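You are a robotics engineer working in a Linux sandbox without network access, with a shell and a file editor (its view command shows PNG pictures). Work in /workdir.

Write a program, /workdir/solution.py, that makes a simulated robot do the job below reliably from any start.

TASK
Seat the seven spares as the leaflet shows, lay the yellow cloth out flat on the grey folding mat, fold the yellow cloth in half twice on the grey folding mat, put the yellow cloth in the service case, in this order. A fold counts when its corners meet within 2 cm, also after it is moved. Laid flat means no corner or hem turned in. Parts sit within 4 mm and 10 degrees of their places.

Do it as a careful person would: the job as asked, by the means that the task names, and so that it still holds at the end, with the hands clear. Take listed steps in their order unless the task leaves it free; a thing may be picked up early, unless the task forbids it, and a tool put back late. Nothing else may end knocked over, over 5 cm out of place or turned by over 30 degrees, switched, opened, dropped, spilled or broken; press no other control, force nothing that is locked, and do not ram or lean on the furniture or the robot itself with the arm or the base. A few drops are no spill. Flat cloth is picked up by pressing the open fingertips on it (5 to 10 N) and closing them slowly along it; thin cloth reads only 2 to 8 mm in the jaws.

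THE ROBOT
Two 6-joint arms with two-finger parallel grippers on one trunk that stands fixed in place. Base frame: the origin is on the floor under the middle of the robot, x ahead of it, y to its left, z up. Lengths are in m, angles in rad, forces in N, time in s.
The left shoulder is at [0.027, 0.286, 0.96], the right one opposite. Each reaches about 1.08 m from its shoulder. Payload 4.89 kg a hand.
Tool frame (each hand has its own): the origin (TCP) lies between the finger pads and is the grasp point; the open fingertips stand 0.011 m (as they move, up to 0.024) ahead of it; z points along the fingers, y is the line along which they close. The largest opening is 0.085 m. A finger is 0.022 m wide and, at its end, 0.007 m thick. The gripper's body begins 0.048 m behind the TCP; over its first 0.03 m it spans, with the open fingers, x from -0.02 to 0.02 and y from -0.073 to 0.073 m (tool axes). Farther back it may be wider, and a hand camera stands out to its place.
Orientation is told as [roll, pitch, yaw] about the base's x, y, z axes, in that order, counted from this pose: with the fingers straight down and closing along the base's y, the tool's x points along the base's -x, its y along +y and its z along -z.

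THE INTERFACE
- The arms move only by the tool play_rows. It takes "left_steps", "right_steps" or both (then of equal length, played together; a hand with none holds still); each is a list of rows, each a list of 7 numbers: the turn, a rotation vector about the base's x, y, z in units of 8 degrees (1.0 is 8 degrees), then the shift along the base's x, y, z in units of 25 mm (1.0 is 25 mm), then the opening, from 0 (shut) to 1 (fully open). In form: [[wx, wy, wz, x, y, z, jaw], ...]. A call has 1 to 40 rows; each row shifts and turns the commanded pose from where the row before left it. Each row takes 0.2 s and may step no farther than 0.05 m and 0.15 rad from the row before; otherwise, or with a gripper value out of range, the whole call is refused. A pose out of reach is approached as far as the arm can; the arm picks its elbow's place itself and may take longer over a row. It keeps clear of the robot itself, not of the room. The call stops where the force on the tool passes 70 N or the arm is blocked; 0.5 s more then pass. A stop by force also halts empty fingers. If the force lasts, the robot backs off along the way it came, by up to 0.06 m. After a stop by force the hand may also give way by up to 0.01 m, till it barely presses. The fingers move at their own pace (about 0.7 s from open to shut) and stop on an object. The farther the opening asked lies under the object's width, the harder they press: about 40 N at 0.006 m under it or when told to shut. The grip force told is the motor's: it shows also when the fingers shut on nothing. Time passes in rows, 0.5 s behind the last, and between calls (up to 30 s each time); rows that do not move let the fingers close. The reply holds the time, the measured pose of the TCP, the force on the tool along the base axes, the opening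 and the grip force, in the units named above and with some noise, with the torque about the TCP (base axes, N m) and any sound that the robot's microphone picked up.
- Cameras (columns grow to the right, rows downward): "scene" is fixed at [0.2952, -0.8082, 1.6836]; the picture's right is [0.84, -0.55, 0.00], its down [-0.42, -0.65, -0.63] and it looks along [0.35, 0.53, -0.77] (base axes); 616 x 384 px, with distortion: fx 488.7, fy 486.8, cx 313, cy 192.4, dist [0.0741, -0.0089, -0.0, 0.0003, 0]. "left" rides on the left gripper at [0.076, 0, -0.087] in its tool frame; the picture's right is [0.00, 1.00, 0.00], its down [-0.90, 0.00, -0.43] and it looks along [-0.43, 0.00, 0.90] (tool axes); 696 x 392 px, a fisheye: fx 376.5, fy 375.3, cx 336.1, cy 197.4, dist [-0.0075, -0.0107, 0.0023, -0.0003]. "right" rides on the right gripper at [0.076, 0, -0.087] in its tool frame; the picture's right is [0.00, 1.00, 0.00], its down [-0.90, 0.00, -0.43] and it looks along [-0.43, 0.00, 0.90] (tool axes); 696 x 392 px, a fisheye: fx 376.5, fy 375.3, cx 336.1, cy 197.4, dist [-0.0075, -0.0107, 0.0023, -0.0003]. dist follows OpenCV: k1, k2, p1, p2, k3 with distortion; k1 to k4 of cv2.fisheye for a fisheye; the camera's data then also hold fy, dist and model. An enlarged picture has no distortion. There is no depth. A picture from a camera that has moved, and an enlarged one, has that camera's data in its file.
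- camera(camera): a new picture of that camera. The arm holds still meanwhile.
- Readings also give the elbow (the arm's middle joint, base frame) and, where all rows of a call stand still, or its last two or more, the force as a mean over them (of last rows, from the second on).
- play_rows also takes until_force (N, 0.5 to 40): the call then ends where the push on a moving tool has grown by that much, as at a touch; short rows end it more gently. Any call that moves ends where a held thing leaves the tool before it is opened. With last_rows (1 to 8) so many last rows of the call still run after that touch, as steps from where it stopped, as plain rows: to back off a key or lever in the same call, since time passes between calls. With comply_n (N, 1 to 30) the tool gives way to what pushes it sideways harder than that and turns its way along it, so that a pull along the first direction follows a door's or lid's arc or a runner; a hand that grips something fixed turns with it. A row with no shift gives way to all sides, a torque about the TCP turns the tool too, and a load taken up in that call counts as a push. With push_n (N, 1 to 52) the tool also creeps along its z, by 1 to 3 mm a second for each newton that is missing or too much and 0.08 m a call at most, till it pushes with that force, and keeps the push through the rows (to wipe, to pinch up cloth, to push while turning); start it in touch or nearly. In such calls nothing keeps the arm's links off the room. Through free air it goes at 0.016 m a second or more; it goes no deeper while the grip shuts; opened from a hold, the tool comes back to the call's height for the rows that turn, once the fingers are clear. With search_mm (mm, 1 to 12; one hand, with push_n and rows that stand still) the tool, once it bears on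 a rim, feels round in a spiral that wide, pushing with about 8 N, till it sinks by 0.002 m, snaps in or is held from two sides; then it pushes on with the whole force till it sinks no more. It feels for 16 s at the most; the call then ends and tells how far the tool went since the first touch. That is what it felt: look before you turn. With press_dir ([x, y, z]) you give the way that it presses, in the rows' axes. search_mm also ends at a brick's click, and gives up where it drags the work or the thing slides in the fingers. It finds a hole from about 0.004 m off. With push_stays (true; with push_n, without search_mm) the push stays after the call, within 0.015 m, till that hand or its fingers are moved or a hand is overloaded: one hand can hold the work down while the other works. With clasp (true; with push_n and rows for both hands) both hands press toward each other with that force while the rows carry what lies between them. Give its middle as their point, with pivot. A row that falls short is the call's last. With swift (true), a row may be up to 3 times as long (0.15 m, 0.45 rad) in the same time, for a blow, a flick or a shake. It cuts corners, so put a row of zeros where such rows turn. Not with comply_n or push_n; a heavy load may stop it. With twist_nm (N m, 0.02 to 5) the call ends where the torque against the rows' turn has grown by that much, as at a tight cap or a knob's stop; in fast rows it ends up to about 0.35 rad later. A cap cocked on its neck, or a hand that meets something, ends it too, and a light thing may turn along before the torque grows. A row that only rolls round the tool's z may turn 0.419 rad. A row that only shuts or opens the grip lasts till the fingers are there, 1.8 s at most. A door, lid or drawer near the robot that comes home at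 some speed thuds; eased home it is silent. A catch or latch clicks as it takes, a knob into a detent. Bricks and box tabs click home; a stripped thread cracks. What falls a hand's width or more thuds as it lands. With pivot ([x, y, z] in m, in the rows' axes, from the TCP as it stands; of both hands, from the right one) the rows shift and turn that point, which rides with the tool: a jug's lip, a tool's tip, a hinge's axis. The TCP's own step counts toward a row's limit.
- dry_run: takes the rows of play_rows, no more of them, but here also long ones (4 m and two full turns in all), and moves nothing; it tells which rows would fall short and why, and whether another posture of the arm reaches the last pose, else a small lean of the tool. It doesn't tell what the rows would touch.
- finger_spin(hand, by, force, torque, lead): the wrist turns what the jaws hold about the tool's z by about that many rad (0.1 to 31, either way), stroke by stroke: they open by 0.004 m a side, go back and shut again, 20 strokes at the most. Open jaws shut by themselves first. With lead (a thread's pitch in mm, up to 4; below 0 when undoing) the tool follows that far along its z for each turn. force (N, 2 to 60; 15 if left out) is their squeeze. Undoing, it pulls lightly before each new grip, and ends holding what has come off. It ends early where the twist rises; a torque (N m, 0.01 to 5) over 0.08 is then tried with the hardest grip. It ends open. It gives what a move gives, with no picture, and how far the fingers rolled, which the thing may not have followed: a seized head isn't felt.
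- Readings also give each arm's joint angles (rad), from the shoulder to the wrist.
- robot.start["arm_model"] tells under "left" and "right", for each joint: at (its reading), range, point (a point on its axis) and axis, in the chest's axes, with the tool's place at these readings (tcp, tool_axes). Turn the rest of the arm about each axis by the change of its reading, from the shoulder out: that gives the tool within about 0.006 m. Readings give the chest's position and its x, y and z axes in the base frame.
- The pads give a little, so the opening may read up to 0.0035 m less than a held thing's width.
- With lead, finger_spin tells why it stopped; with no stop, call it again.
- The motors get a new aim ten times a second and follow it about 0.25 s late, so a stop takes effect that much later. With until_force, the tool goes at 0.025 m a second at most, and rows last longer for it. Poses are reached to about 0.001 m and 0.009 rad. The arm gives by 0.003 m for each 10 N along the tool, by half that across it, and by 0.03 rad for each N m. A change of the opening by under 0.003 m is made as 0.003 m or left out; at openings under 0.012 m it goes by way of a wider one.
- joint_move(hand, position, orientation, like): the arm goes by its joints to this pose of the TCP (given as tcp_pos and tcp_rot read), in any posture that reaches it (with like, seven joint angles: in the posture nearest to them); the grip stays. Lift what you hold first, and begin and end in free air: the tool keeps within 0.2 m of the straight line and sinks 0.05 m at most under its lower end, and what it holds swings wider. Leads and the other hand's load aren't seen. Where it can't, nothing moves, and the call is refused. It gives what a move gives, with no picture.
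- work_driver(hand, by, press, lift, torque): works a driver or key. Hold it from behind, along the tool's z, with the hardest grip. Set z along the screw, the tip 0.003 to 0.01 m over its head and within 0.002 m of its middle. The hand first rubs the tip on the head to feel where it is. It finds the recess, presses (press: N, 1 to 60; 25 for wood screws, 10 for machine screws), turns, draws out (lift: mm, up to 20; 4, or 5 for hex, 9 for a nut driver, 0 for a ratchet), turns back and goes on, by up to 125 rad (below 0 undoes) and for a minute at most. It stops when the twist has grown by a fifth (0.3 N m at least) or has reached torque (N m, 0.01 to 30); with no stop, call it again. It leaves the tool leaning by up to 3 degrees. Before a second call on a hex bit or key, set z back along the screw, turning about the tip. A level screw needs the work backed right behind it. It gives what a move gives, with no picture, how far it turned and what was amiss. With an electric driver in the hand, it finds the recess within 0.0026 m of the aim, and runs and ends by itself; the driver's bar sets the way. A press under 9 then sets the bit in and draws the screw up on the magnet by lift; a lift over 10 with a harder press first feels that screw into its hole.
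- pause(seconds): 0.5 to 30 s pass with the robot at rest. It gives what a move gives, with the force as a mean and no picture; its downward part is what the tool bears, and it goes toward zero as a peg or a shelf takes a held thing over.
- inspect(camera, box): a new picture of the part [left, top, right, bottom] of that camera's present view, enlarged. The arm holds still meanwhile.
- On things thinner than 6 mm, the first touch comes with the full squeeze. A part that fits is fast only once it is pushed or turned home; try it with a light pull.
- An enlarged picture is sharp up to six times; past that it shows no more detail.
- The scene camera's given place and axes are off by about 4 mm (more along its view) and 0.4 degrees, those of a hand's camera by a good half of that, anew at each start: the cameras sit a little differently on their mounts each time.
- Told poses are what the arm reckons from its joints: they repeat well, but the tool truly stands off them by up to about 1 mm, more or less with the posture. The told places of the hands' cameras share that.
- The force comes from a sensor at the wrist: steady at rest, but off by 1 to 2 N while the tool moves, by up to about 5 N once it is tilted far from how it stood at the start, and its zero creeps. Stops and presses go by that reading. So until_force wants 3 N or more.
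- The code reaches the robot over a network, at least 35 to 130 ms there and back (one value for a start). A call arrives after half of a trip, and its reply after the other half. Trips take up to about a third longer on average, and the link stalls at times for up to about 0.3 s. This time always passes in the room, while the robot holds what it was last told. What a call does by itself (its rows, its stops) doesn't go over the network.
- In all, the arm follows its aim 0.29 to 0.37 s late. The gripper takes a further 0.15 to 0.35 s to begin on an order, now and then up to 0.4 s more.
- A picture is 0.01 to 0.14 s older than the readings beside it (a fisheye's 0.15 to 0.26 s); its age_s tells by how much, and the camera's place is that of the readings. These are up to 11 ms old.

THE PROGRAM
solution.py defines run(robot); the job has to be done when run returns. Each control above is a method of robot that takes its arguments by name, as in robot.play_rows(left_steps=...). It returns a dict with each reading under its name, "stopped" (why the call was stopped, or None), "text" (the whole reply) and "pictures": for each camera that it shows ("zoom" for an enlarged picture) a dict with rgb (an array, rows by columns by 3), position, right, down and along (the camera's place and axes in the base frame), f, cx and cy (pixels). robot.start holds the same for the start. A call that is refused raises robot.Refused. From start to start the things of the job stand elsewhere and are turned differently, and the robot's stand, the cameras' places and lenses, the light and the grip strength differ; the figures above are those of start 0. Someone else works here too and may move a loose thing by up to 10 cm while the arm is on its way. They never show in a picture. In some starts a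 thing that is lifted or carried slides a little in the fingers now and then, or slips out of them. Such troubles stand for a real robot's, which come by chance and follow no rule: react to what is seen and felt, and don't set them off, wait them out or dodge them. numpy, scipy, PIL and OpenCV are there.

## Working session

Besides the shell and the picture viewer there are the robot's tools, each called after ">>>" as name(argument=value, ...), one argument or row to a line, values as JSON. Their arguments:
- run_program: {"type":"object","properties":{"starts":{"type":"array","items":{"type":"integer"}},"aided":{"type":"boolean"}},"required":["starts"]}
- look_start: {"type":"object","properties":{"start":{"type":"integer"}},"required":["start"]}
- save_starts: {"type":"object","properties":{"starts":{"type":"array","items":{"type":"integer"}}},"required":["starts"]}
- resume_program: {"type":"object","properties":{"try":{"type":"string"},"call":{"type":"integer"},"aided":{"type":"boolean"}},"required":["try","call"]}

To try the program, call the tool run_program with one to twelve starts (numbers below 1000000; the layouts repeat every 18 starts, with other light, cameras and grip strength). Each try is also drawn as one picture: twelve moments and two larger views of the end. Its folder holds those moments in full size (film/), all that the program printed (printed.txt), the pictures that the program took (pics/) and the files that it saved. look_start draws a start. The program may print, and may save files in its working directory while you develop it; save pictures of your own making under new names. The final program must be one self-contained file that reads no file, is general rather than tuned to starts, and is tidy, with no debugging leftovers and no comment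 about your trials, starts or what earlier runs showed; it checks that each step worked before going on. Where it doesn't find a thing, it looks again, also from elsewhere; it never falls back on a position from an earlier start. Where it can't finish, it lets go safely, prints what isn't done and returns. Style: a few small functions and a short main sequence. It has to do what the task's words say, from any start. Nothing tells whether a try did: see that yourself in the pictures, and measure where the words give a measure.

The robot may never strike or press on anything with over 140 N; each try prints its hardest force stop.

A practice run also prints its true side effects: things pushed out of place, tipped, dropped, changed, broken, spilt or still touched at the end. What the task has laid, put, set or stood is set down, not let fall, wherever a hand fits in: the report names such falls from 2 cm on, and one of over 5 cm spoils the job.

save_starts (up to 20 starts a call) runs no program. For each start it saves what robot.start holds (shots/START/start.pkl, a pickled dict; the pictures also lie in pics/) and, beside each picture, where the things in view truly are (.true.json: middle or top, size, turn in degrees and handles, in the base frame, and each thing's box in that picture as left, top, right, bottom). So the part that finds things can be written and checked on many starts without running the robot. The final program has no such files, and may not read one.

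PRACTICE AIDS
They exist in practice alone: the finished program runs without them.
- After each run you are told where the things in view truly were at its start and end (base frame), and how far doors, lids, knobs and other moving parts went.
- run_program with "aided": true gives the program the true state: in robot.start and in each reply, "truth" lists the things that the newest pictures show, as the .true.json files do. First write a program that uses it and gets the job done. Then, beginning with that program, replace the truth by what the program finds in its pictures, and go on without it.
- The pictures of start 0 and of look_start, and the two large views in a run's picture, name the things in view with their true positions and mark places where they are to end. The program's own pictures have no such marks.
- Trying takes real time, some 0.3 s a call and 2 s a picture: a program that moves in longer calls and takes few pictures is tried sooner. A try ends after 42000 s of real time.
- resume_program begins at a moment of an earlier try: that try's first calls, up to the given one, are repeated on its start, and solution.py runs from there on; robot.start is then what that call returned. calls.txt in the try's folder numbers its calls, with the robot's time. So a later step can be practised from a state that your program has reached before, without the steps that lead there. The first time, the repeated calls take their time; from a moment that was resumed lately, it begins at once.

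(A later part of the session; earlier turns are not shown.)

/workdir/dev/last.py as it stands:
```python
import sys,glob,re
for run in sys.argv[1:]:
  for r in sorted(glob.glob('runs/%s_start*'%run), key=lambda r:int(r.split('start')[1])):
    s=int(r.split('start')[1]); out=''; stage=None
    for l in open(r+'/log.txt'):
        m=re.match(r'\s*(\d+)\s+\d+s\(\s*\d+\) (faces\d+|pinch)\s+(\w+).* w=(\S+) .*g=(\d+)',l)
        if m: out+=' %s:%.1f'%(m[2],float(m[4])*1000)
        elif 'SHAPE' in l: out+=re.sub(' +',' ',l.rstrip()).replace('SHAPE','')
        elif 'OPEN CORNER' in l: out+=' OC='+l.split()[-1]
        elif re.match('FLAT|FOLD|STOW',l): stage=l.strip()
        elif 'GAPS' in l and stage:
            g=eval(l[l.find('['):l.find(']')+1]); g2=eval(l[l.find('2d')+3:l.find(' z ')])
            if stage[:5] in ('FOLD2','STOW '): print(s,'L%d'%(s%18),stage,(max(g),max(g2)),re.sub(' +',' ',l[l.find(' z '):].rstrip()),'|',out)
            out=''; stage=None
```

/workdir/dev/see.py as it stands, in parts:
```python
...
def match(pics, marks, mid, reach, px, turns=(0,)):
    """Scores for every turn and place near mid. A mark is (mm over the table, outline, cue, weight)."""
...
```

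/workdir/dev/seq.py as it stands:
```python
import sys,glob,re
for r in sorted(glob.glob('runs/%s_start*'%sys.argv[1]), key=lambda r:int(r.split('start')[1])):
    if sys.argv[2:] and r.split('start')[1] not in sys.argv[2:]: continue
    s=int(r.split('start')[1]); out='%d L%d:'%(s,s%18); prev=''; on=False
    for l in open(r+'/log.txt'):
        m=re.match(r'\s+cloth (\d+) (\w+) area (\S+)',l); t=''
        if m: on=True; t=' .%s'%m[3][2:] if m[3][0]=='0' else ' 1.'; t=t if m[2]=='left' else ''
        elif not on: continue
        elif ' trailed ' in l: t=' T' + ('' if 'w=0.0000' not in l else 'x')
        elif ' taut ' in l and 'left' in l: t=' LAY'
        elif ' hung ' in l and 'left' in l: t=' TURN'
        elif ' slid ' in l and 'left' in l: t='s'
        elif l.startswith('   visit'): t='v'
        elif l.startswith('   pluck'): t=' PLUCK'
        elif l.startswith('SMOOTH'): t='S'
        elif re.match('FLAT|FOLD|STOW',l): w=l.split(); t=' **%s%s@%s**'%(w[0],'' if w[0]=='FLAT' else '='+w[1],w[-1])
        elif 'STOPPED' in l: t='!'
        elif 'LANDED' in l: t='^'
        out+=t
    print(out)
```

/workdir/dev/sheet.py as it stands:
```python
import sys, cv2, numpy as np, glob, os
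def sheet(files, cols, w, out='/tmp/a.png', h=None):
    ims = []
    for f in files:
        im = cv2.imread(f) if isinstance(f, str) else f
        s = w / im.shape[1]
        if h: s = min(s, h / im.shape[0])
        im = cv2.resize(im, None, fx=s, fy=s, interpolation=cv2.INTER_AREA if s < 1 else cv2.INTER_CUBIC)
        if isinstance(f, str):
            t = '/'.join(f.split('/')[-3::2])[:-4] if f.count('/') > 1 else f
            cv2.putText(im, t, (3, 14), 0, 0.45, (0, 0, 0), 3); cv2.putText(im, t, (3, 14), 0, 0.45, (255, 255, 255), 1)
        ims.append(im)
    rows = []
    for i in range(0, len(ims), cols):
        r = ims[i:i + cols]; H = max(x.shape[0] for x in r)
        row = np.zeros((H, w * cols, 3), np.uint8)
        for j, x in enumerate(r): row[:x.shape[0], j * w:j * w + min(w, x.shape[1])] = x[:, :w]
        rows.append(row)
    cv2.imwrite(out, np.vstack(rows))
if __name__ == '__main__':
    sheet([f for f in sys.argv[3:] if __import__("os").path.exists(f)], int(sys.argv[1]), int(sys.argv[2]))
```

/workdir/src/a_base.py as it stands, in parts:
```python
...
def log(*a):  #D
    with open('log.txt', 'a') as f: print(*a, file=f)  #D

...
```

>>> run_program(
  starts=[17,35,53,71,89,107,125,143,161,179,197,215],
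  aided=true,
)

```text
start 17: the program ran to its end; ended at 657 s after 316 calls; force stops 0; side effects: none; picture: runs/151_start17/film.png
truly, at the start (base frame, m): oil bottle middle [0.477, -0.294, 0.782], turned -4.0 degrees; grease pot middle [0.381, -0.353, 0.762], turned -58.0 degrees; filter cartridge middle [0.485, -0.496, 0.764], turned 82.0 degrees; spare relay middle [0.562, -0.474, 0.762], turned 3.0 degrees; shock absorber middle [0.65, -0.379, 0.77], turned -166.0 degrees; suction cup middle [0.568, -0.39, 0.761], turned 111.0 degrees; suction cup middle [0.623, -0.282, 0.761], turned -71.0 degrees; yellow cloth middle [0.442, 0.478, 0.756], its own corners [[0.406, 0.552, 0.741], [0.406, 0.464, 0.743], [0.455, 0.348, 0.741], [0.505, 0.466, 0.747]], 23% lying open; grey folding mat top [0.488, 0.143, 0.742], turned -90.0 degrees; case top [0.411, -0.15, 0.744], turned -90.0 degrees; service case middle [0.47, -0.15, 0.752], turned -90.0 degrees; leaflet middle [0.81, -0.159, 0.873], turned -91.0 degrees
truly, at the end (base frame, m): oil bottle middle [0.477, -0.294, 0.782], turned -4.0 degrees; grease pot middle [0.381, -0.353, 0.762], turned -58.0 degrees; filter cartridge middle [0.485, -0.496, 0.764], turned 82.0 degrees; spare relay middle [0.562, -0.474, 0.762], turned 3.0 degrees; shock absorber middle [0.65, -0.379, 0.77], turned -166.0 degrees; suction cup middle [0.568, -0.39, 0.761], turned 111.0 degrees; suction cup middle [0.623, -0.282, 0.761], turned -71.0 degrees; yellow cloth middle [0.47, 0.309, 0.755], its own corners [[0.461, 0.418, 0.764], [0.49, 0.188, 0.748], [0.48, 0.214, 0.759], [0.466, 0.444, 0.76]], 34% lying open; grey folding mat top [0.488, 0.143, 0.742], turned -90.0 degrees; case top [0.411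, -0.15, 0.744], turned -90.0 degrees; yellow plug middle [0.462, 0.814, 0.747], turned -90.0 degrees
not done: the cloth could not be laid flat

start 35: the program ran to its end; ended at 678 s after 365 calls; force stops 0; side effects: none; picture: runs/151_start35/film.png
truly, at the start (base frame, m): oil bottle middle [0.477, -0.294, 0.782], turned -4.0 degrees; grease pot middle [0.381, -0.353, 0.762], turned -58.0 degrees; filter cartridge middle [0.485, -0.496, 0.764], turned 82.0 degrees; spare relay middle [0.562, -0.474, 0.762], turned 3.0 degrees; shock absorber middle [0.65, -0.379, 0.77], turned -166.0 degrees; suction cup middle [0.568, -0.39, 0.761], turned 111.0 degrees; suction cup middle [0.623, -0.282, 0.761], turned -71.0 degrees; yellow cloth middle [0.442, 0.478, 0.756], its own corners [[0.406, 0.552, 0.741], [0.406, 0.464, 0.743], [0.455, 0.348, 0.741], [0.505, 0.466, 0.747]], 23% lying open; grey folding mat top [0.488, 0.143, 0.742], turned -90.0 degrees; case top [0.411, -0.15, 0.744], turned -90.0 degrees; leaflet middle [0.81, -0.159, 0.873], turned -91.0 degrees; service case middle [0.47, -0.15, 0.752], turned -90.0 degrees
truly, at the end (base frame, m): oil bottle middle [0.477, -0.294, 0.782], turned -4.0 degrees; grease pot middle [0.381, -0.353, 0.762], turned -58.0 degrees; filter cartridge middle [0.485, -0.496, 0.764], turned 82.0 degrees; spare relay middle [0.562, -0.474, 0.762], turned 3.0 degrees; shock absorber middle [0.65, -0.379, 0.77], turned -166.0 degrees; suction cup middle [0.568, -0.39, 0.761], turned 111.0 degrees; suction cup middle [0.623, -0.282, 0.761], turned -71.0 degrees; yellow cloth middle [0.514, 0.154, 0.744], its own corners [[0.638, 0.02, 0.756], [0.639, 0.274, 0.752], [0.376, 0.29, 0.743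], [0.378, 0.02, 0.743]], 96% lying open; grey folding mat top [0.488, 0.143, 0.742], turned -90.0 degrees; case top [0.411, -0.15, 0.744], turned -90.0 degrees; service case middle [0.47, -0.15, 0.752], turned -90.0 degrees; leaflet middle [0.81, -0.159, 0.873], turned -91.0 degrees
not done: the cloth could not be laid flat

start 53: the program ran to its end; ended at 673 s after 341 calls; force stops 1, the hardest at 105 N; side effects: none; picture: runs/151_start53/film.png
truly, at the start (base frame, m): oil bottle middle [0.477, -0.294, 0.782], turned -4.0 degrees; grease pot middle [0.381, -0.353, 0.762], turned -58.0 degrees; filter cartridge middle [0.485, -0.496, 0.764], turned 82.0 degrees; spare relay middle [0.562, -0.474, 0.762], turned 3.0 degrees; shock absorber middle [0.65, -0.379, 0.77], turned -166.0 degrees; suction cup middle [0.568, -0.39, 0.761], turned 111.0 degrees; suction cup middle [0.623, -0.282, 0.761], turned -71.0 degrees; yellow cloth middle [0.442, 0.478, 0.756], its own corners [[0.406, 0.552, 0.741], [0.406, 0.464, 0.743], [0.455, 0.348, 0.741], [0.505, 0.466, 0.747]], 23% lying open; grey folding mat top [0.488, 0.143, 0.742], turned -90.0 degrees; case top [0.411, -0.15, 0.744], turned -90.0 degrees; service case middle [0.47, -0.15, 0.752], turned -90.0 degrees; leaflet middle [0.81, -0.159, 0.873], turned -91.0 degrees
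truly, at the end (base frame, m): oil bottle middle [0.477, -0.294, 0.782], turned -4.0 degrees; grease pot middle [0.381, -0.353, 0.762], turned -58.0 degrees; filter cartridge middle [0.485, -0.496, 0.764], turned 82.0 degrees; spare relay middle [0.562, -0.474, 0.762], turned 3.0 degrees; shock absorber middle [0.65, -0.379, 0.77], turned -166.0 degrees; suction cup middle [0.568, -0.39, 0.761], turned 111.0 degrees; suction cup middle [0.623, -0.282, 0.761], turned -71.0 degrees; yellow cloth middle [0.463, 0.309, 0.752], its own corners [[0.411, 0.212, 0.747], [0.414, 0.364, 0.744], [0.356, 0.33, 0.741], [0.516, 0.171, 0.743]], 39% lying open; grey folding mat top [0.488, 0.143, 0.742], turned -90.0 degrees; case top [0.411, -0.15, 0.744], turned -90.0 degrees; yellow plug middle [0.462, 0.814, 0.747], turned -90.0 degrees
not done: the cloth could not be laid flat

start 71: the program ran to its end; ended at 567 s after 294 calls; force stops 0; side effects: none; picture: runs/151_start71/film.png
truly, at the start (base frame, m): oil bottle middle [0.477, -0.294, 0.782], turned -4.0 degrees; grease pot middle [0.381, -0.353, 0.762], turned -58.0 degrees; filter cartridge middle [0.485, -0.496, 0.764], turned 82.0 degrees; spare relay middle [0.562, -0.474, 0.762], turned 3.0 degrees; shock absorber middle [0.65, -0.379, 0.77], turned -166.0 degrees; suction cup middle [0.568, -0.39, 0.761], turned 111.0 degrees; suction cup middle [0.623, -0.282, 0.761], turned -71.0 degrees; yellow cloth middle [0.442, 0.478, 0.756], its own corners [[0.406, 0.552, 0.741], [0.406, 0.464, 0.743], [0.455, 0.348, 0.741], [0.505, 0.466, 0.747]], 23% lying open; grey folding mat top [0.488, 0.143, 0.742], turned -90.0 degrees; case top [0.411, -0.15, 0.744], turned -90.0 degrees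; service case middle [0.47, -0.15, 0.752], turned -90.0 degrees; leaflet middle [0.81, -0.159, 0.873], turned -91.0 degrees
truly, at the end (base frame, m): oil bottle middle [0.477, -0.294, 0.782], turned -4.0 degrees; grease pot middle [0.381, -0.353, 0.762], turned -58.0 degrees; filter cartridge middle [0.485, -0.496, 0.764], turned 82.0 degrees; spare relay middle [0.562, -0.474, 0.762], turned 3.0 degrees; shock absorber middle [0.65, -0.379, 0.77], turned -166.0 degrees; suction cup middle [0.568, -0.39, 0.761], turned 111.0 degrees; suction cup middle [0.623, -0.282, 0.761], turned -71.0 degrees; yellow cloth middle [0.407, -0.15, 0.75], its own corners [[0.461, -0.217, 0.746], [0.455, -0.218, 0.747], [0.467, -0.215, 0.748], [0.459, -0.217, 0.752]], 25% lying open; grey folding mat top [0.488, 0.143, 0.742], turned -90.0 degrees; case top [0.411, -0.15, 0.744], turned -90.0 degrees; service case middle [0.47, -0.15, 0.752], turned -90.0 degrees; yellow plug middle [0.462, 0.814, 0.747], turned -90.0 degrees; leaflet middle [0.81, -0.159, 0.873], turned -91.0 degrees

start 89: the program ran to its end; ended at 699 s after 328 calls; force stops 0; side effects: none; picture: runs/151_start89/film.png
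truly, at the start (base frame, m): oil bottle middle [0.477, -0.294, 0.782], turned -4.0 degrees; grease pot middle [0.381, -0.353, 0.762], turned -58.0 degrees; filter cartridge middle [0.485, -0.496, 0.764], turned 82.0 degrees; spare relay middle [0.562, -0.474, 0.762], turned 3.0 degrees; shock absorber middle [0.65, -0.379, 0.77], turned -166.0 degrees; suction cup middle [0.568, -0.39, 0.761], turned 111.0 degrees; suction cup middle [0.623, -0.282, 0.761], turned -71.0 degrees; yellow cloth middle [0.442, 0.478, 0.756], its own corners [[0.406, 0.552, 0.741], [0.406, 0.464, 0.743], [0.455, 0.348, 0.741], [0.505, 0.466, 0.747]], 23% lying open; grey folding mat top [0.488, 0.143, 0.742], turned -90.0 degrees; case top [0.411, -0.15, 0.744], turned -90.0 degrees; leaflet middle [0.81, -0.159, 0.873], turned -91.0 degrees; service case middle [0.47, -0.15, 0.752], turned -90.0 degrees
truly, at the end (base frame, m): oil bottle middle [0.477, -0.294, 0.782], turned -4.0 degrees; grease pot middle [0.381, -0.353, 0.762], turned -58.0 degrees; filter cartridge middle [0.485, -0.496, 0.764], turned 82.0 degrees; spare relay middle [0.562, -0.474, 0.762], turned 3.0 degrees; shock absorber middle [0.65, -0.379, 0.77], turned -166.0 degrees; suction cup middle [0.568, -0.39, 0.761], turned 111.0 degrees; suction cup middle [0.623, -0.282, 0.761], turned -71.0 degrees; yellow cloth middle [0.479, 0.068, 0.75], its own corners [[0.523, 0.012, 0.747], [0.551, -0.004, 0.753], [0.571, 0.032, 0.749], [0.499, 0.004, 0.746]], 30% lying open; grey folding mat top [0.488, 0.143, 0.742], turned -90.0 degrees; case top [0.411, -0.15, 0.744], turned -90.0 degrees; service case middle [0.47, -0.15, 0.752], turned -90.0 degrees; yellow plug middle [0.462, 0.814, 0.747], turned -90.0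 degrees; leaflet middle [0.81, -0.159, 0.873], turned -91.0 degrees
not done: the cloth could not be laid flat

start 107: the program ran to its end; ended at 782 s after 394 calls; force stops 0; side effects: none; picture: runs/151_start107/film.png
truly, at the start (base frame, m): oil bottle middle [0.477, -0.294, 0.782], turned -4.0 degrees; grease pot middle [0.381, -0.353, 0.762], turned -58.0 degrees; filter cartridge middle [0.485, -0.496, 0.764], turned 82.0 degrees; spare relay middle [0.562, -0.474, 0.762], turned 3.0 degrees; shock absorber middle [0.65, -0.379, 0.77], turned -166.0 degrees; suction cup middle [0.568, -0.39, 0.761], turned 111.0 degrees; suction cup middle [0.623, -0.282, 0.761], turned -71.0 degrees; yellow cloth middle [0.442, 0.478, 0.756], its own corners [[0.406, 0.552, 0.741], [0.406, 0.464, 0.743], [0.455, 0.348, 0.741], [0.505, 0.466, 0.747]], 23% lying open; grey folding mat top [0.488, 0.143, 0.742], turned -90.0 degrees; case top [0.411, -0.15, 0.744], turned -90.0 degrees; service case middle [0.47, -0.15, 0.752], turned -90.0 degrees; leaflet middle [0.81, -0.159, 0.873], turned -91.0 degrees
truly, at the end (base frame, m): oil bottle middle [0.477, -0.294, 0.782], turned -4.0 degrees; grease pot middle [0.381, -0.353, 0.762], turned -58.0 degrees; filter cartridge middle [0.485, -0.496, 0.764], turned 82.0 degrees; spare relay middle [0.562, -0.474, 0.762], turned 3.0 degrees; shock absorber middle [0.65, -0.379, 0.77], turned -166.0 degrees; suction cup middle [0.568, -0.39, 0.761], turned 111.0 degrees; suction cup middle [0.623, -0.282, 0.761], turned -71.0 degrees; yellow cloth middle [0.4, -0.156, 0.75], its own corners [[0.473, -0.216, 0.747], [0.461, -0.22, 0.751], [0.463, -0.22, 0.745], [0.463, -0.218, 0.752]],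 25% lying open; grey folding mat top [0.488, 0.143, 0.742], turned -90.0 degrees; case top [0.411, -0.15, 0.744], turned -90.0 degrees; service case middle [0.47, -0.15, 0.752], turned -90.0 degrees; yellow plug middle [0.462, 0.814, 0.747], turned -90.0 degrees; leaflet middle [0.81, -0.159, 0.873], turned -91.0 degrees

start 125: the program ran to its end; ended at 707 s after 378 calls; force stops 0; side effects: none; picture: runs/151_start125/film.png
truly, at the start (base frame, m): oil bottle middle [0.477, -0.294, 0.782], turned -4.0 degrees; grease pot middle [0.381, -0.353, 0.762], turned -58.0 degrees; filter cartridge middle [0.485, -0.496, 0.764], turned 82.0 degrees; spare relay middle [0.562, -0.474, 0.762], turned 3.0 degrees; shock absorber middle [0.65, -0.379, 0.77], turned -166.0 degrees; suction cup middle [0.568, -0.39, 0.761], turned 111.0 degrees; suction cup middle [0.623, -0.282, 0.761], turned -71.0 degrees; yellow cloth middle [0.442, 0.478, 0.756], its own corners [[0.406, 0.552, 0.741], [0.406, 0.464, 0.743], [0.455, 0.348, 0.741], [0.505, 0.466, 0.747]], 23% lying open; grey folding mat top [0.488, 0.143, 0.742], turned -90.0 degrees; case top [0.411, -0.15, 0.744], turned -90.0 degrees; leaflet middle [0.81, -0.159, 0.873], turned -91.0 degrees; service case middle [0.47, -0.15, 0.752], turned -90.0 degrees
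truly, at the end (base frame, m): oil bottle middle [0.477, -0.294, 0.782], turned -4.0 degrees; grease pot middle [0.381, -0.353, 0.762], turned -58.0 degrees; filter cartridge middle [0.485, -0.496, 0.764], turned 82.0 degrees; spare relay middle [0.562, -0.474, 0.762], turned 3.0 degrees; shock absorber middle [0.65, -0.379, 0.77], turned -166.0 degrees; suction cup middle [0.568, -0.39, 0.761], turned 111.0 degrees; suction cup middle [0.623, -0.282, 0.761], turned -71.0 degrees; yellow cloth middle [0.511, 0.155, 0.744], its own corners [[0.377, 0.292, 0.745], [0.639, 0.265, 0.743], [0.641, 0.02, 0.758], [0.374, 0.019, 0.743]], 98% lying open; grey folding mat top [0.488, 0.143, 0.742], turned -90.0 degrees; case top [0.411, -0.15, 0.744], turned -90.0 degrees; service case middle [0.47, -0.15, 0.752], turned -90.0 degrees; leaflet middle [0.81, -0.159, 0.873], turned -91.0 degrees
not done: the cloth could not be laid flat

start 143: the program ran to its end; ended at 664 s after 346 calls; force stops 0; side effects: none; picture: runs/151_start143/film.png
truly, at the start (base frame, m): oil bottle middle [0.477, -0.294, 0.782], turned -4.0 degrees; grease pot middle [0.381, -0.353, 0.762], turned -58.0 degrees; filter cartridge middle [0.485, -0.496, 0.764], turned 82.0 degrees; spare relay middle [0.562, -0.474, 0.762], turned 3.0 degrees; shock absorber middle [0.65, -0.379, 0.77], turned -166.0 degrees; suction cup middle [0.568, -0.39, 0.761], turned 111.0 degrees; suction cup middle [0.623, -0.282, 0.761], turned -71.0 degrees; yellow cloth middle [0.442, 0.478, 0.756], its own corners [[0.406, 0.552, 0.741], [0.406, 0.464, 0.743], [0.455, 0.348, 0.741], [0.505, 0.466, 0.747]], 23% lying open; grey folding mat top [0.488, 0.143, 0.742], turned -90.0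 degrees; case top [0.411, -0.15, 0.744], turned -90.0 degrees; service case middle [0.47, -0.15, 0.752], turned -90.0 degrees; leaflet middle [0.81, -0.159, 0.873], turned -91.0 degrees
truly, at the end (base frame, m): oil bottle middle [0.477, -0.294, 0.782], turned -4.0 degrees; grease pot middle [0.381, -0.353, 0.762], turned -58.0 degrees; filter cartridge middle [0.485, -0.496, 0.764], turned 82.0 degrees; spare relay middle [0.562, -0.474, 0.762], turned 3.0 degrees; shock absorber middle [0.65, -0.379, 0.77], turned -166.0 degrees; suction cup middle [0.568, -0.39, 0.761], turned 111.0 degrees; suction cup middle [0.623, -0.282, 0.761], turned -71.0 degrees; yellow cloth middle [0.37, 0.057, 0.742], its own corners [[0.261, -0.001, 0.719], [0.51, -0.004, 0.746], [0.491, -0.021, 0.751], [0.239, 0.014, 0.712]], 48% lying open; grey folding mat top [0.488, 0.143, 0.742], turned -90.0 degrees; case top [0.411, -0.15, 0.744], turned -90.0 degrees; service case middle [0.47, -0.15, 0.752], turned -90.0 degrees; leaflet middle [0.81, -0.159, 0.873], turned -91.0 degrees
not done: the cloth could not be laid flat

start 161: the program ran to its end; ended at 660 s after 394 calls; force stops 0; side effects: none; picture: runs/151_start161/film.png
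truly, at the start (base frame, m): oil bottle middle [0.477, -0.294, 0.782], turned -4.0 degrees; grease pot middle [0.381, -0.353, 0.762], turned -58.0 degrees; filter cartridge middle [0.485, -0.496, 0.764], turned 82.0 degrees; spare relay middle [0.562, -0.474, 0.762], turned 3.0 degrees; shock absorber middle [0.65, -0.379, 0.77], turned -166.0 degrees; suction cup middle [0.568, -0.39, 0.761], turned 111.0 degrees; suction cup middle [0.623, -0.282, 0.761], turned -71.0 degrees; yellow cloth middle [0.442, 0.478, 0.756], its own corners [[0.406, 0.552, 0.741], [0.406, 0.464, 0.743], [0.455, 0.348, 0.741], [0.505, 0.466, 0.747]], 23% lying open; grey folding mat top [0.488, 0.143, 0.742], turned -90.0 degrees; case top [0.411, -0.15, 0.744], turned -90.0 degrees; service case middle [0.47, -0.15, 0.752], turned -90.0 degrees; leaflet middle [0.81, -0.159, 0.873], turned -91.0 degrees
truly, at the end (base frame, m): oil bottle middle [0.477, -0.294, 0.782], turned -4.0 degrees; grease pot middle [0.381, -0.353, 0.762], turned -58.0 degrees; filter cartridge middle [0.485, -0.496, 0.764], turned 82.0 degrees; spare relay middle [0.562, -0.474, 0.762], turned 3.0 degrees; shock absorber middle [0.65, -0.379, 0.77], turned -166.0 degrees; suction cup middle [0.568, -0.39, 0.761], turned 111.0 degrees; suction cup middle [0.623, -0.282, 0.761], turned -71.0 degrees; yellow cloth middle [0.38, 0.17, 0.742], its own corners [[0.251, 0.314, 0.732], [0.263, 0.043, 0.711], [0.508, 0.031, 0.743], [0.512, 0.279, 0.766]], 93% lying open; grey folding mat top [0.488, 0.143, 0.742], turned -90.0 degrees; case top [0.411, -0.15, 0.744], turned -90.0 degrees; service case middle [0.47, -0.15, 0.752], turned -90.0 degrees
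not done: the cloth could not be laid flat

start 179: the program ran to its end; ended at 676 s after 347 calls; force stops 0; side effects: none; picture: runs/151_start179/film.png
truly, at the start (base frame, m): oil bottle middle [0.477, -0.294, 0.782], turned -4.0 degrees; grease pot middle [0.382, -0.353, 0.762], turned -58.0 degrees; filter cartridge middle [0.485, -0.496, 0.764], turned 82.0 degrees; spare relay middle [0.562, -0.474, 0.762], turned 3.0 degrees; shock absorber middle [0.65, -0.379, 0.77], turned -166.0 degrees; suction cup middle [0.568, -0.389, 0.761], turned 111.0 degrees; suction cup middle [0.623, -0.281, 0.761], turned -71.0 degrees; yellow cloth middle [0.442, 0.478, 0.756], its own corners [[0.406, 0.552, 0.741], [0.406, 0.464, 0.743], [0.455, 0.348, 0.741], [0.505, 0.466, 0.747]], 23% lying open; grey folding mat top [0.488, 0.143, 0.742], turned -90.0 degrees; case top [0.411, -0.15, 0.744], turned -90.0 degrees; leaflet middle [0.81, -0.159, 0.873], turned -91.0 degrees; service case middle [0.47, -0.15, 0.752], turned -90.0 degrees
truly, at the end (base frame, m): oil bottle middle [0.477, -0.294, 0.782], turned -4.0 degrees; grease pot middle [0.382, -0.353, 0.762], turned -58.0 degrees; filter cartridge middle [0.485, -0.496, 0.764], turned 82.0 degrees; spare relay middle [0.562, -0.474, 0.762], turned 3.0 degrees; shock absorber middle [0.65, -0.379, 0.77], turned -166.0 degrees; suction cup middle [0.568, -0.389, 0.761], turned 111.0 degrees; suction cup middle [0.623, -0.281, 0.761], turned -71.0 degrees; yellow cloth middle [0.458, 0.272, 0.753], its own corners [[0.455, 0.123, 0.745], [0.407, 0.205, 0.764], [0.442, 0.411, 0.758], [0.455, 0.222, 0.757]], 38% lying open; grey folding mat top [0.488, 0.143, 0.742], turned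 -90.0 degrees; case top [0.411, -0.15, 0.744], turned -90.0 degrees; yellow plug middle [0.462, 0.814, 0.747], turned -90.0 degrees
not done: the cloth could not be laid flat

start 197: the program ran to its end; ended at 663 s after 358 calls; force stops 0; side effects: none; picture: runs/151_start197/film.png
truly, at the start (base frame, m): oil bottle middle [0.477, -0.294, 0.782], turned -4.0 degrees; grease pot middle [0.381, -0.353, 0.762], turned -58.0 degrees; filter cartridge middle [0.485, -0.496, 0.764], turned 82.0 degrees; spare relay middle [0.562, -0.474, 0.762], turned 3.0 degrees; shock absorber middle [0.65, -0.379, 0.77], turned -166.0 degrees; suction cup middle [0.568, -0.39, 0.761], turned 111.0 degrees; suction cup middle [0.623, -0.282, 0.761], turned -71.0 degrees; yellow cloth middle [0.442, 0.478, 0.756], its own corners [[0.406, 0.552, 0.741], [0.406, 0.464, 0.743], [0.455, 0.348, 0.741], [0.505, 0.466, 0.747]], 23% lying open; grey folding mat top [0.488, 0.143, 0.742], turned -90.0 degrees; case top [0.411, -0.15, 0.744], turned -90.0 degrees; leaflet middle [0.81, -0.159, 0.873], turned -91.0 degrees; service case middle [0.47, -0.15, 0.752], turned -90.0 degrees
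truly, at the end (base frame, m): oil bottle middle [0.477, -0.294, 0.782], turned -4.0 degrees; grease pot middle [0.381, -0.353, 0.762], turned -58.0 degrees; filter cartridge middle [0.485, -0.496, 0.764], turned 82.0 degrees; spare relay middle [0.562, -0.474, 0.762], turned 3.0 degrees; shock absorber middle [0.65, -0.379, 0.77], turned -166.0 degrees; suction cup middle [0.568, -0.39, 0.761], turned 111.0 degrees; suction cup middle [0.623, -0.282, 0.761], turned -71.0 degrees; yellow cloth middle [0.503, 0.141, 0.743], its own corners [[0.373, -0.003, 0.743], [0.642, 0.011, 0.756], [0.636, 0.285, 0.743], [0.368, 0.266, 0.752]], 100% lying open; grey folding mat top [0.488, 0.143, 0.742], turned -90.0 degrees; case top [0.411, -0.15, 0.744], turned -90.0 degrees; service case middle [0.47, -0.15, 0.752], turned -90.0 degrees; leaflet middle [0.81, -0.159, 0.873], turned -91.0 degrees
not done: the cloth could not be laid flat

start 215: the program ran to its end; ended at 475 s after 245 calls; force stops 0; side effects: none; picture: runs/151_start215/film.png
truly, at the start (base frame, m): oil bottle middle [0.477, -0.294, 0.782], turned -4.0 degrees; grease pot middle [0.381, -0.353, 0.762], turned -58.0 degrees; filter cartridge middle [0.485, -0.496, 0.764], turned 82.0 degrees; spare relay middle [0.562, -0.474, 0.762], turned 3.0 degrees; shock absorber middle [0.65, -0.379, 0.77], turned -166.0 degrees; suction cup middle [0.568, -0.39, 0.761], turned 111.0 degrees; suction cup middle [0.623, -0.282, 0.761], turned -71.0 degrees; yellow cloth middle [0.442, 0.478, 0.756], its own corners [[0.406, 0.552, 0.741], [0.406, 0.464, 0.743], [0.455, 0.348, 0.741], [0.505, 0.466, 0.747]], 23% lying open; grey folding mat top [0.488, 0.143, 0.742], turned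 -90.0 degrees; case top [0.411, -0.15, 0.744], turned -90.0 degrees; leaflet middle [0.81, -0.159, 0.873], turned -91.0 degrees; service case middle [0.47, -0.15, 0.752], turned -90.0 degrees
truly, at the end (base frame, m): oil bottle middle [0.477, -0.294, 0.782], turned -4.0 degrees; grease pot middle [0.381, -0.353, 0.762], turned -58.0 degrees; filter cartridge middle [0.485, -0.496, 0.764], turned 82.0 degrees; spare relay middle [0.562, -0.474, 0.762], turned 3.0 degrees; shock absorber middle [0.65, -0.379, 0.77], turned -166.0 degrees; suction cup middle [0.568, -0.39, 0.761], turned 111.0 degrees; suction cup middle [0.623, -0.282, 0.761], turned -71.0 degrees; yellow cloth middle [0.409, -0.152, 0.749], its own corners [[0.477, -0.22, 0.751], [0.462, -0.22, 0.748], [0.464, -0.219, 0.746], [0.465, -0.225, 0.75]], 26% lying open; grey folding mat top [0.488, 0.143, 0.742], turned -90.0 degrees; case top [0.411, -0.15, 0.744], turned -90.0 degrees; service case middle [0.47, -0.15, 0.752], turned -90.0 degrees; yellow plug middle [0.462, 0.814, 0.747], turned -90.0 degrees; leaflet middle [0.81, -0.159, 0.873], turned -91.0 degrees
```

```bash
cd /workdir; python3 dev/seq.py 151; for r in runs/151_start*; do s=${r##*start}; echo -n "$s $(grep VARIANT $r/log.txt | cut -c9-20): "; grep -o 'faces[0-9]* *[lr].*w=[0-9.]*' $r/log.txt | sed 's/ *left.*w=/ /; s/faces[0-9]* *right.*w=/,/' | tr '\n' ' '; echo; done; python3 dev/last.py 151
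```

```text
17 L17: .21 T LAY .60s TURN 1.v 1.vv 1.v 1.Ss TURN 1.Ss TURN 1.v 1.v 1.v 1.S **FLAT@484**!! .52 **FOLD1=1@526** .27 **FOLD2=None@579** .27 T .48 T
35 L17: .21 T .39 T .39 T .52 T LAY .74 LAY 1.s TURN .99vv .94Ss TURN 1.Ss TURN 1.vv .94Ss TURN 1.v .99v .99v .99Ss TURN
53 L17: .19 T LAY .73s TURN 1.vv .99v 1.v 1.Ss TURN 1.v 1.S **FLAT@353** .52 **FOLD1=None@395** .52 T .41 T .36 T .45 T .38 T .56!s .48 T
71 L17: .21 T .42 T LAY .78 LAY .84s TURN 1.vv 1.Ss TURN 1.v 1.v 1.vv 1.S **FLAT@453** .52 **FOLD1=1@488** .26 **FOLD2=2@530** **STOW=3@565**
89 L17: .22 T .41 T LAY .75 LAY .89s TURN .92v .91Ss TURN 1.vv 1.vv 1.v 1.Ss TURN 1.vv 1.S **FLAT@559** .54 **FOLD1=1@602** .28 .30 **FOLD2=None@698**
107 L17: .21 T .39 T .35 T .37 T .34 T LAY .51 T LAY .83s .83 LAY 1.ss TURN .97vvv .98v .98Ss TURN 1.v 1.S **FLAT@650** .51 **FOLD1=1@688** .26 **FOLD2=2@744** **STOW=3@780**
125 L17: .21 T .38 T LAY .80s TURN 1.vv 1.v! 1.Sss TURN 1.S **FLAT@344** .52 **FOLD1=1@380** .28 **FOLD2=None@427** .29 T .39 T .49 T LAY .62s TURN .98vv .99Ss TURN
143 L17: .21 T .41 T LAY .96ss TURN 1.v 1.vv 1.vv 1.Ss TURN 1.v 1.vv 1.Ss TURN 1.vv 1.v! 1.S **FLAT@562** .52 **FOLD1=1@604** .51 **FOLD2=1@632** .47 **FOLD2=None@663**
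161 L17: .21 T .33 T LAY .87ss TURN .91vvvvv 1.v .99Sssss .97 LAY 1.ssss .96 LAY 1.ssss
179 L17: .22 T .39 T LAY .85 LAY .87s TURN 1.Ss TURN 1.v 1.v 1.v 1.S **FLAT@411** .52 **FOLD1=1@452** .52 **FOLD2=None@490** .52 T .39 T .43 T .39 T .44 T
197 L17: .21 T .40 T .39 T .41 T .28 T .44 T LAY .75s .97 LAY 1.s TURN 1.v 1.v 1.Ss TURN 1.vvv 1.v 1.Ss TURN
215 L17: .22 T LAY .70s TURN 1.vv 1.vvv 1.v 1.Ss TURN 1.S **FLAT@361** .52 **FOLD1=1@396** .26 **FOLD2=2@439** **STOW=3@473**
107 x1=-0.013, z: faces25 0.0016 ,0.0016 faces25 0.0016 ,0.0019 faces25 0.0024 ,0.0024 
125 v=0: faces25 0.0019 ,0.0109 faces25 0.0104 ,0.0019 faces25 0.0024 ,0.0032 faces25 0.0024 ,0.0016 faces25 0.0019 ,0.0024 
143 v=0: faces25 0.0020 ,0.0023 faces25 0.0017 ,0.0104 faces25 0.0020 ,0.0087 faces25 0.0116 ,0.0029 faces25 0.0064 ,0.0043 
161 x1=-0.013, z: faces25 0.0019 ,0.0016 faces25 0.0016 ,0.0000 faces25 0.0016 ,0.0000 faces25 0.0016 ,0.0000 faces25 0.0016 ,0.0000 faces25 0.0016 ,0.0006 
17 x1=-0.013, z: faces25 0.0020 ,0.0099 faces25 0.0015 ,0.0015 faces25 0.0092 ,0.0024 faces25 0.0028 ,0.0036 
179 hang=0.014, : faces25 0.0018 ,0.0021 faces25 0.0018 ,0.0021 faces25 0.0024 ,0.0088 
197 v=0: faces25 0.0016 ,0.0108 faces25 0.0023 ,0.0016 faces25 0.0016 ,0.0101 
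215 x1=-0.013, z: faces25 0.0020 ,0.0015 faces25 0.0015 ,0.0015 faces25 0.0024 ,0.0024 
35 v=0: faces25 0.0017 ,0.0017 faces25 0.0017 ,0.0017 faces25 0.0017 ,0.0021 faces25 0.0017 ,0.0021 faces25 0.0021 ,0.0021 
53 hang=0.014, : faces25 0.0089 ,0.0016 faces25 0.0019 ,0.0019 
71 hang=0.014, : faces25 0.0015 ,0.0020 faces25 0.0015 ,0.0020 faces25 0.0025 ,0.0025 
89 hang=0.014, : faces25 0.0024 ,0.0015 faces25 0.0024 ,0.0024 faces25 0.0015 ,0.0015 faces25 0.0036 ,0.0024 
17 L17 FOLD2 None 278 579 (28, 22)  z [ 2. 2. 19. 0.] 0.27 |  faces25:2.8 faces25:3.6 OC=10  [ 5.4 -1.5 -2.4 0.4] fill 1.009 tips [1.2 0.6 0.4 0.6] seams 284 284
71 L17 FOLD2 2 274 530 (13, 13)  z [2. 3. 1. 6.] 0.26 |  faces25:2.5 faces25:2.5 OC=0  [-0.1 -0.3 -0.5 -1.1] fill 0.991 tips [0.8 1.7 0.6 0.6] seams 0 0
71 L17 STOW 3 293 565 (12, 12)  z [3. 4. 5. 9.] 0.25 |  pinch:7.3 OC=7  [ 0.1 -8.3 0.3 -3.6] fill 0.957 tips [0.6 2.5 0.4 0.6] seams 0 0
89 L17 FOLD2 None 327 698 (77, 77)  z [ 4. 10. 6. 3.] 0.3 |  faces25:3.6 faces25:2.4 OC=18 OC=8  [17.2 8.3 11.1 3.4] fill 1.128 tips [0.9 0.3 5.2 0.6 9. 3.2] seams 664 0
107 L17 FOLD2 2 374 744 (13, 13)  z [ 8. 8. 3. 11.] 0.25 |  faces25:2.4 faces25:2.4 OC=5  [ 4.7 0.2 -7.6 1.6] fill 0.994 tips [0.7 0.5 1.1 0.4] seams 0 0
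107 L17 STOW 3 393 780 (13, 13)  z [4. 8. 2. 9.] 0.25 |  pinch:7.7 OC=4  [ 1.6 -3.4 -1.2 -2.9] fill 0.977 tips [0.7 1.7 0.4 0.7] seams 0 0
125 L17 FOLD2 None 235 427 (61, 61)  z [2. 9. 5. 9.] 0.29 |  faces25:2.4 faces25:3.2 OC=6  [13.7 0.6 -0.7 14.6] fill 1.078 tips [0.8 3.4 1.7 0.3 1.2] seams 1382 459
143 L17 FOLD2 1 327 632 (279, 279)  z [-8. 3. 11. -4.] 0.51 |  faces25:11.6 faces25:2.9  [ 3.5 0.1 -1.6 -0.2] fill 1.000 tips [0.6 2.3 0.5 1.2] seams 0 0
143 L17 FOLD2 None 345 663 (274, 272)  z [-24. 3. 8. -31.] 0.48 |  faces25:6.4 faces25:4.3  [-14.7 -1.2 -22.3 -0. ] fill 0.920 tips [4.7 3.5 6.8 1.2 1. 4.3] seams 67 4
179 L17 FOLD2 None 249 490 (263, 262)  z [-11. 0. 15. -8.] 0.5 |  faces25:2.4 faces25:8.8  [ 0.5 0.8 3.3 -0.9] fill 1.002 tips [5. 3.7 2.1 0.5 0.5] seams 0 0
215 L17 FOLD2 2 225 439 (20, 19)  z [12. 5. 4. 13.] 0.26 |  faces25:2.4 faces25:2.4 OC=11  [ 3.5 0.5 -3.7 1.4] fill 1.007 tips [0.5 0.4 0.7 0.7] seams 0 0
215 L17 STOW 3 244 473 (15, 15)  z [8. 5. 3. 7.] 0.26 |  pinch:7.3 OC=7  [ 0.1 0.4 -4.1 -3.1] fill 0.979 tips [0.5 2.2 2.6 0.6] seams 0 0
```

```bash
cd /workdir; cat > dev/jam.py <<'EOF'
import sys,glob,re
for run in sys.argv[1:]:
  for r in sorted(glob.glob('runs/%s_start*'%run), key=lambda r:int(r.split('start')[1])):
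    last=''; var=''
    for l in open(r+'/log.txt'):
        if l.startswith('VARIANT'): var=l[8:20].strip()
        if l.startswith('   overhang'): last=l.strip()[9:]
        if l.startswith('   hang'): last='F2 '+l.strip()[5:]
        if l.startswith('   GAPS') and last.startswith('F2') and ' z ' not in last: last+=l[l.index(' z '):].rstrip()
        m=re.match(r'\s*(\d+) .* (faces\d+)\s+(\w+).* a=\[(.*?)\] w=(\S+)',l)
        if m:
            if m[3]=='left': s='%s %4s %-12s %s  L %4.1f (%s)'%(r[5:],m[1],var,m[2],float(m[5])*1000,m[4].split()[1])
            else: print(s,' R %4.1f (%s) '%(float(m[5])*1000,m[4].split()[1]),last)
EOF
python3 dev/jam.py 151; grep -h 'SHORT' runs/151_*/log.txt | grep -v 'held thing' | cut -c1-330 | head -20; grep -B6 -A3 'STOPPED.*force' runs/151_start53/log.txt | cut -c1-250
```

```text
151_start17  108 x1=-0.013, z faces25  L  2.0 (-25.)  R  9.9 (17.)  [16, 14] [[16, -8], [19, -7]]
151_start17  169 x1=-0.013, z faces25  L  1.5 (-30.)  R  1.5 (21.)  [17, 10] [[11, 4], [14, 11]]
151_start17  200 x1=-0.013, z faces25  L  9.2 (-28.)  R  2.4 (18.)  [16, 13] [[11, -10], [19, -6]]
151_start17  268 x1=-0.013, z faces25  L  2.8 (8.)  R  3.6 (19.)  F2 [19. 18.] z [  9.  -4. -13.   0.] 0.5
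151_start35  189 v=0          faces25  L  1.7 (-30.)  R  1.7 (21.)  [12, 12] [[11, -11], [7, 2]]
151_start35  233 v=0          faces25  L  1.7 (-26.)  R  1.7 (18.)  [9, 19] [[8, -4], [10, -8]]
151_start35  264 v=0          faces25  L  1.7 (-26.)  R  2.1 (16.)  [13, 14] [[14, -2], [11, -3]]
151_start35  306 v=0          faces25  L  1.7 (-28.)  R  2.1 (19.)  [10, 16] [[8, -4], [7, -6]]
151_start35  361 v=0          faces25  L  2.1 (-24.)  R  2.1 (19.)  [20, 15] [[5, -10], [5, -3]]
151_start53  107 hang=0.014,  faces25  L  8.9 (-32.)  R  1.6 (29.)  [12, 12] [[13, -2], [3, 1]]
151_start53  172 hang=0.014,  faces25  L  1.9 (-31.)  R  1.9 (26.)  [16, 13] [[4, -2], [16, 6]]
151_start71  149 hang=0.014,  faces25  L  1.5 (-25.)  R  2.0 (19.)  [14, 16] [[16, 11], [10, -12]]
151_start71  194 hang=0.014,  faces25  L  1.5 (-28.)  R  2.0 (19.)  [12, 13] [[12, 6], [13, -8]]
151_start71  264 hang=0.014,  faces25  L  2.5 (8.)  R  2.5 (19.)  F2 [15. 15.] z [ 5. 12.  9.  2.] 0.49
151_start89  149 hang=0.014,  faces25  L  2.4 (-30.)  R  1.5 (29.)  [12, 15] [[1, 2], [16, -1]]
151_start89  191 hang=0.014,  faces25  L  2.4 (-22.)  R  2.4 (21.)  [11, 12] [[-24, 0], [12, -9]]
151_start89  256 hang=0.014,  faces25  L  1.5 (-30.)  R  1.5 (26.)  [14, 10] [[9, 18], [10, 0]]
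151_start89  305 hang=0.014,  faces25  L  3.6 (9.)  R  2.4 (15.)  F2 [15. 19.] z [9. 7. 1. 8.] 0.54
151_start107  261 x1=-0.013, z faces25  L  1.6 (-30.)  R  1.6 (22.)  [18, 15] [[16, -2], [7, -11]]
151_start107  319 x1=-0.013, z faces25  L  1.6 (-27.)  R  1.9 (17.)  [13, 15] [[10, -11], [13, 8]]
151_start107  364 x1=-0.013, z faces25  L  2.4 (7.)  R  2.4 (19.)  F2 [17. 22.] z [-2. 11.  4. -3.] 0.51
151_start125  127 v=0          faces25  L  1.9 (-22.)  R 10.9 (20.)  [16, 13] [[-1, 10], [14, -7]]
151_start125  189 v=0          faces25  L 10.4 (-34.)  R  1.9 (26.)  [18, 18] [[18, -2], [16, -9]]
151_start125  225 v=0          faces25  L  2.4 (7.)  R  3.2 (20.)  F2 [18. 20.] z [  2. -11.  -7.  10.] 0.52
151_start125  332 v=0          faces25  L  2.4 (-21.)  R  1.6 (22.)  [9, 16] [[7, -1], [-33, 6], [8, -11]]
151_start125  374 v=0          faces25  L  1.9 (-23.)  R  2.4 (20.)  [12, 9] [[2, 17], [14, -8]]
151_start143  135 v=0          faces25  L  2.0 (-26.)  R  2.3 (18.)  [17, 14] [[15, 1], [11, -10]]
151_start143  204 v=0          faces25  L  1.7 (-27.)  R 10.4 (19.)  [14, 13] [[12, 6], [11, -8]]
151_start143  260 v=0          faces25  L  2.0 (-26.)  R  8.7 (17.)  [16, 13] [[14, 0], [10, -10]]
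151_start143  322 v=0          faces25  L 11.6 (7.)  R  2.9 (20.)  F2 [18. 20.] z [-7.  2. 11.  1.] 0.53
151_start143  340 v=0          faces25  L  6.4 (6.)  R  4.3 (21.)  F2 [25. 19.] z [-8.  3. 11. -4.] 0.51
151_start161  135 x1=-0.013, z faces25  L  1.9 (-22.)  R  1.6 (21.)  [16, 16] [[16, 9], [-17, 3]]
151_start161  207 x1=-0.013, z faces25  L  1.6 (-32.)  R  0.0 (22.)  [17, 8] [[18, 5], [12, -24]]
151_start161  228 x1=-0.013, z faces25  L  1.6 (-32.)  R  0.0 (23.)  [18, 7] [[17, 5], [8, -28]]
151_start161  249 x1=-0.013, z faces25  L  1.6 (-32.)  R  0.0 (23.)  [18, 7] [[17, 5], [7, -29]]
151_start161  305 x1=-0.013, z faces25  L  1.6 (-30.)  R  0.0 (20.)  [17, 7] [[16, 2], [6, -27]]
151_start161  326 x1=-0.013, z faces25  L  1.6 (-30.)  R  0.6 (20.)  [18, 8] [[19, 0], [8, -32]]
151_start179  147 hang=0.014,  faces25  L  1.8 (-27.)  R  2.1 (28.)  [9, 12] [[6, 22], [4, -6]]
151_start179  178 hang=0.014,  faces25  L  1.8 (-26.)  R  2.1 (16.)  [13, 10] [[12, -6], [7, -6]]
151_start179  244 hang=0.014,  faces25  L  2.4 (8.)  R  8.8 (19.)  F2 [14. 16.] z [-5.  0. 16. -4.] 0.5
151_start197  245 v=0          faces25  L  1.6 (-31.)  R 10.8 (23.)  [9, 13] [[13, -5], [8, 12]]
151_start197  296 v=0          faces25  L  2.3 (-26.)  R  1.6 (17.)  [17, 14] [[16, -1], [17, 5]]
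151_start197  354 v=0          faces25  L  1.6 (-34.)  R 10.1 (26.)  [13, 10] [[11, -9], [15, 4]]
151_start215  108 x1=-0.013, z faces25  L  2.0 (-25.)  R  1.5 (16.)  [13, 11] [[12, -3], [11, -4]]
151_start215  179 x1=-0.013, z faces25  L  1.5 (-26.)  R  1.5 (17.)  [9, 12] [[10, 2], [7, 10]]
151_start215  215 x1=-0.013, z faces25  L  2.4 (8.)  R  2.4 (19.)  F2 [20. 19.] z [-1.  6.  6. -3.] 0.5
  SHORT 266 right [ 0.42   -0.2374  1.      0.      0.      0.      0.06  ] [0.6259 0.0197 0.9284] [89.9017  2.2918  0.1145] ['right hand out of reach, approached as far as the arm can: row 3 (row 3: the arm would meet the other arm; short by 0.012 m and 0.035 rad)', "right joints allow a turn about the tool's z of: [0.175, 0.0]
  SHORT 194 right [ 0.42   -0.2367  1.      0.      0.      0.      0.06  ] [0.6232 0.017  0.9065] [89.7825  7.7922  0.    ] ['right hand out of reach, approached as far as the arm can: row 3 (row 3: the arm would meet the other arm; short by 0.005 m and 0.017 rad)', "right joints allow a turn about the tool's z of: [0.0, 0.0]"]
  SHORT 152 right [ 0.42   -0.2377  1.      0.      0.      0.      0.06  ] [0.6244 0.0336 0.9137] [90.3244  6.5891  0.2277] ['right hand out of reach, approached as far as the arm can: row 4 (row 4: the arm would meet the other arm; short by 0.026 m and 0.105 rad)', "right joints allow a turn about the tool's z of: [0.0, 0.0]"]
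  SHORT 250 right [ 0.42   -0.2374  1.      0.      0.      0.      0.06  ] [0.6243 0.0197 0.922 ] [89.7788  3.7242 -0.0572] ['right hand out of reach, approached as far as the arm can: row 4 (row 4: the arm would meet the other arm; short by 0.018 m and 0.07 rad)', "right joints allow a turn about the tool's z of: [0.0, 0.0]"]
  SHORT 194 right [ 0.42   -0.2366  1.      0.      0.      0.      0.06  ] [0.6248 0.0186 0.9326] [90.0057  1.2032 -0.2864] ['right hand out of reach, approached as far as the arm can: row 3 (row 3: the arm would meet the other arm; short by 0.007 m and 0.017 rad)', "right joints allow a turn about the tool's z of: [0.0, 0.0]"]
  SHORT 112 right [ 0.42   -0.2378  1.      0.      0.      0.      0.06  ] [0.6251 0.0242 0.9051] [90.0294  8.8809  0.1132] ['right hand out of reach, approached as far as the arm can: row 3 (row 3: the arm would meet the other arm; short by 0.007 m and 0.035 rad)', "right joints allow a turn about the tool's z of: [0.0, 0.0]"]
  SHORT 177 right [ 0.42   -0.2378  1.      0.      0.      0.      0.06  ] [0.6256 0.0234 0.9136] [89.7136  5.7869 -0.114 ] ['right hand out of reach, approached as far as the arm can: row 4 (row 4: the arm would meet the other arm; short by 0.026 m and 0.105 rad)', "right joints allow a turn about the tool's z of: [0.0, 0.0]"]
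  SHORT 320 right [ 0.42   -0.2378  1.      0.      0.      0.      0.016 ] [0.3076 0.1094 0.8875] [82.0759 14.4972 -0.7766] ['right hand out of reach, approached as far as the arm can: row 3 (row 3: the arm would meet the other arm; short by 0.007 m and 0.035 rad)', "right joints allow a turn about the tool's z of: [0.0, -0.175
  SHORT 154 right [ 0.42   -0.2383  1.      0.      0.      0.      0.06  ] [0.6251 0.0278 0.9077] [89.6842  8.1933  0.1134] ['right hand out of reach, approached as far as the arm can: row 3 (row 3: the arm would meet the other arm; short by 0.003 m and 0.017 rad)', "right joints allow a turn about the tool's z of: [0.0, 0.0]"]
  SHORT 261 right [ 0.42   -0.2383  1.      0.      0.      0.      0.06  ] [0.6248 0.0242 0.9163] [90.1948  5.615   0.114 ] ['right hand out of reach, approached as far as the arm can: row 4 (row 4: the arm would meet the other arm; short by 0.024 m and 0.087 rad)', "right joints allow a turn about the tool's z of: [0.0, 0.0]"]
   edge left [0.]
297  582s(1953) shut     left  p=[0.539  0.2129 0.7694] a=[6. 0. 4.] w=0.0032 F=[-1.8  4.8  8.6] g=32 T=[ 0.19 -0.07  0.02]
298  583s(1962) pinch    left  p=[0.5384 0.2118 0.7858] a=[ 6. -0.  3.] w=0.0024 F=[-1.4  0.  -1. ] g=31 T=[ 0.   -0.19 -0.02]
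300  591s(2014) trailed  left  p=[0.4588 0.4217 0.7761] a=[ 0. -0.  0.] w=0.0024 F=[-0.7 -0.3 -0.1] g=32 T=[ 0.03 -0.1   0.03]
   cloth 303 right area 0.55 0.55 [[0.297, 0.249, 0.741], [0.471, 0.157, 0.752], [0.401, 0.209, 0.757], [0.475, 0.421, 0.767]]
   cloth 311 left area 0.56 0.56 [[0.297, 0.249, 0.741], [0.471, 0.157, 0.752], [0.401, 0.209, 0.757], [0.457, 0.443, 0.764]]
  STOPPED 314 stopped in row 18 (left hand): the force on the tool passed its limit at 105 N (the readings are from after the stop); the commanded pose is now the measured one
314  620s(2105) slid     left  p=[0.3496 0.3192 0.7663] a=[-97. -37.   5.] w=0.0167 F=[ 0.1 -0.4  6.9] g=1 T=[ 0.06 -0.02  0.01]
314  620s(2105) slid     right p=[0.3071 0.1082 0.7686] a=[83. 31. -1.] w=0.0151 F=[0.6 0.8 1.2] g=0 T=[0.05 0.04 0.1 ]
   edge left []
```

```bash
cd /workdir && f() { r=runs/151_start$1; n=$(grep -m1 '^FLAT' $r/log.txt | cut -d' ' -f2); ls $r/sv_*.jpg | awk -F'sv_' -v n=$n '{split($2,a,"_"); if (a[1]+0>=n-4) print}' | head -$2; }; python3 dev/sheet.py 5 380 $(f 17 5) $(f 125 5) $(f 89 5) $(f 179 5) $(f 53 3); grep -B7 '^FOLD1' runs/151_start53/log.txt | cut -c1-200
```

```text
198  378s(1091) up       left  p=[ 0.5375 -0.0476  0.9175] a=[ -0.  -0. -25.] w=0.0024 F=[-2.8  0.8 -1.3] g=32 T=[-0.13 -0.13  0.05]
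198  378s(1091) up       right p=[ 0.2824 -0.0477  0.9183] a=[  0.   0. -25.] w=0.0024 F=[ 0.  -2.4  0.3] g=32 T=[ 0.34 -0.26  0.11]
199  382s(1124) draped   left  p=[0.5224 0.1319 0.7781] a=[ -0.   0. -45.] w=0.0024 F=[-1.9  1.1 -1.7] g=32 T=[-0.23 -0.14  0.1 ]
199  382s(1124) draped   right p=[0.2693 0.1314 0.7781] a=[ -0.   0. -45.] w=0.0024 F=[-1.8 -3.5  0.4] g=32 T=[ 0.36 -0.32  0.28]
   cloth 204 left area 0.52 0.53 [[0.247, 0.01, 0.736], [0.517, -0.004, 0.751], [0.535, 0.004, 0.748], [0.264, -0.004, 0.741]]
   hang [27. 18.]
   SHAPE [16.4 -1.1  1.9 -3.4] fill 1.001 tips [3.1 7.1 8.9 2.6 0.6 2.6] seams 638 21
FOLD1 None 204 395
```

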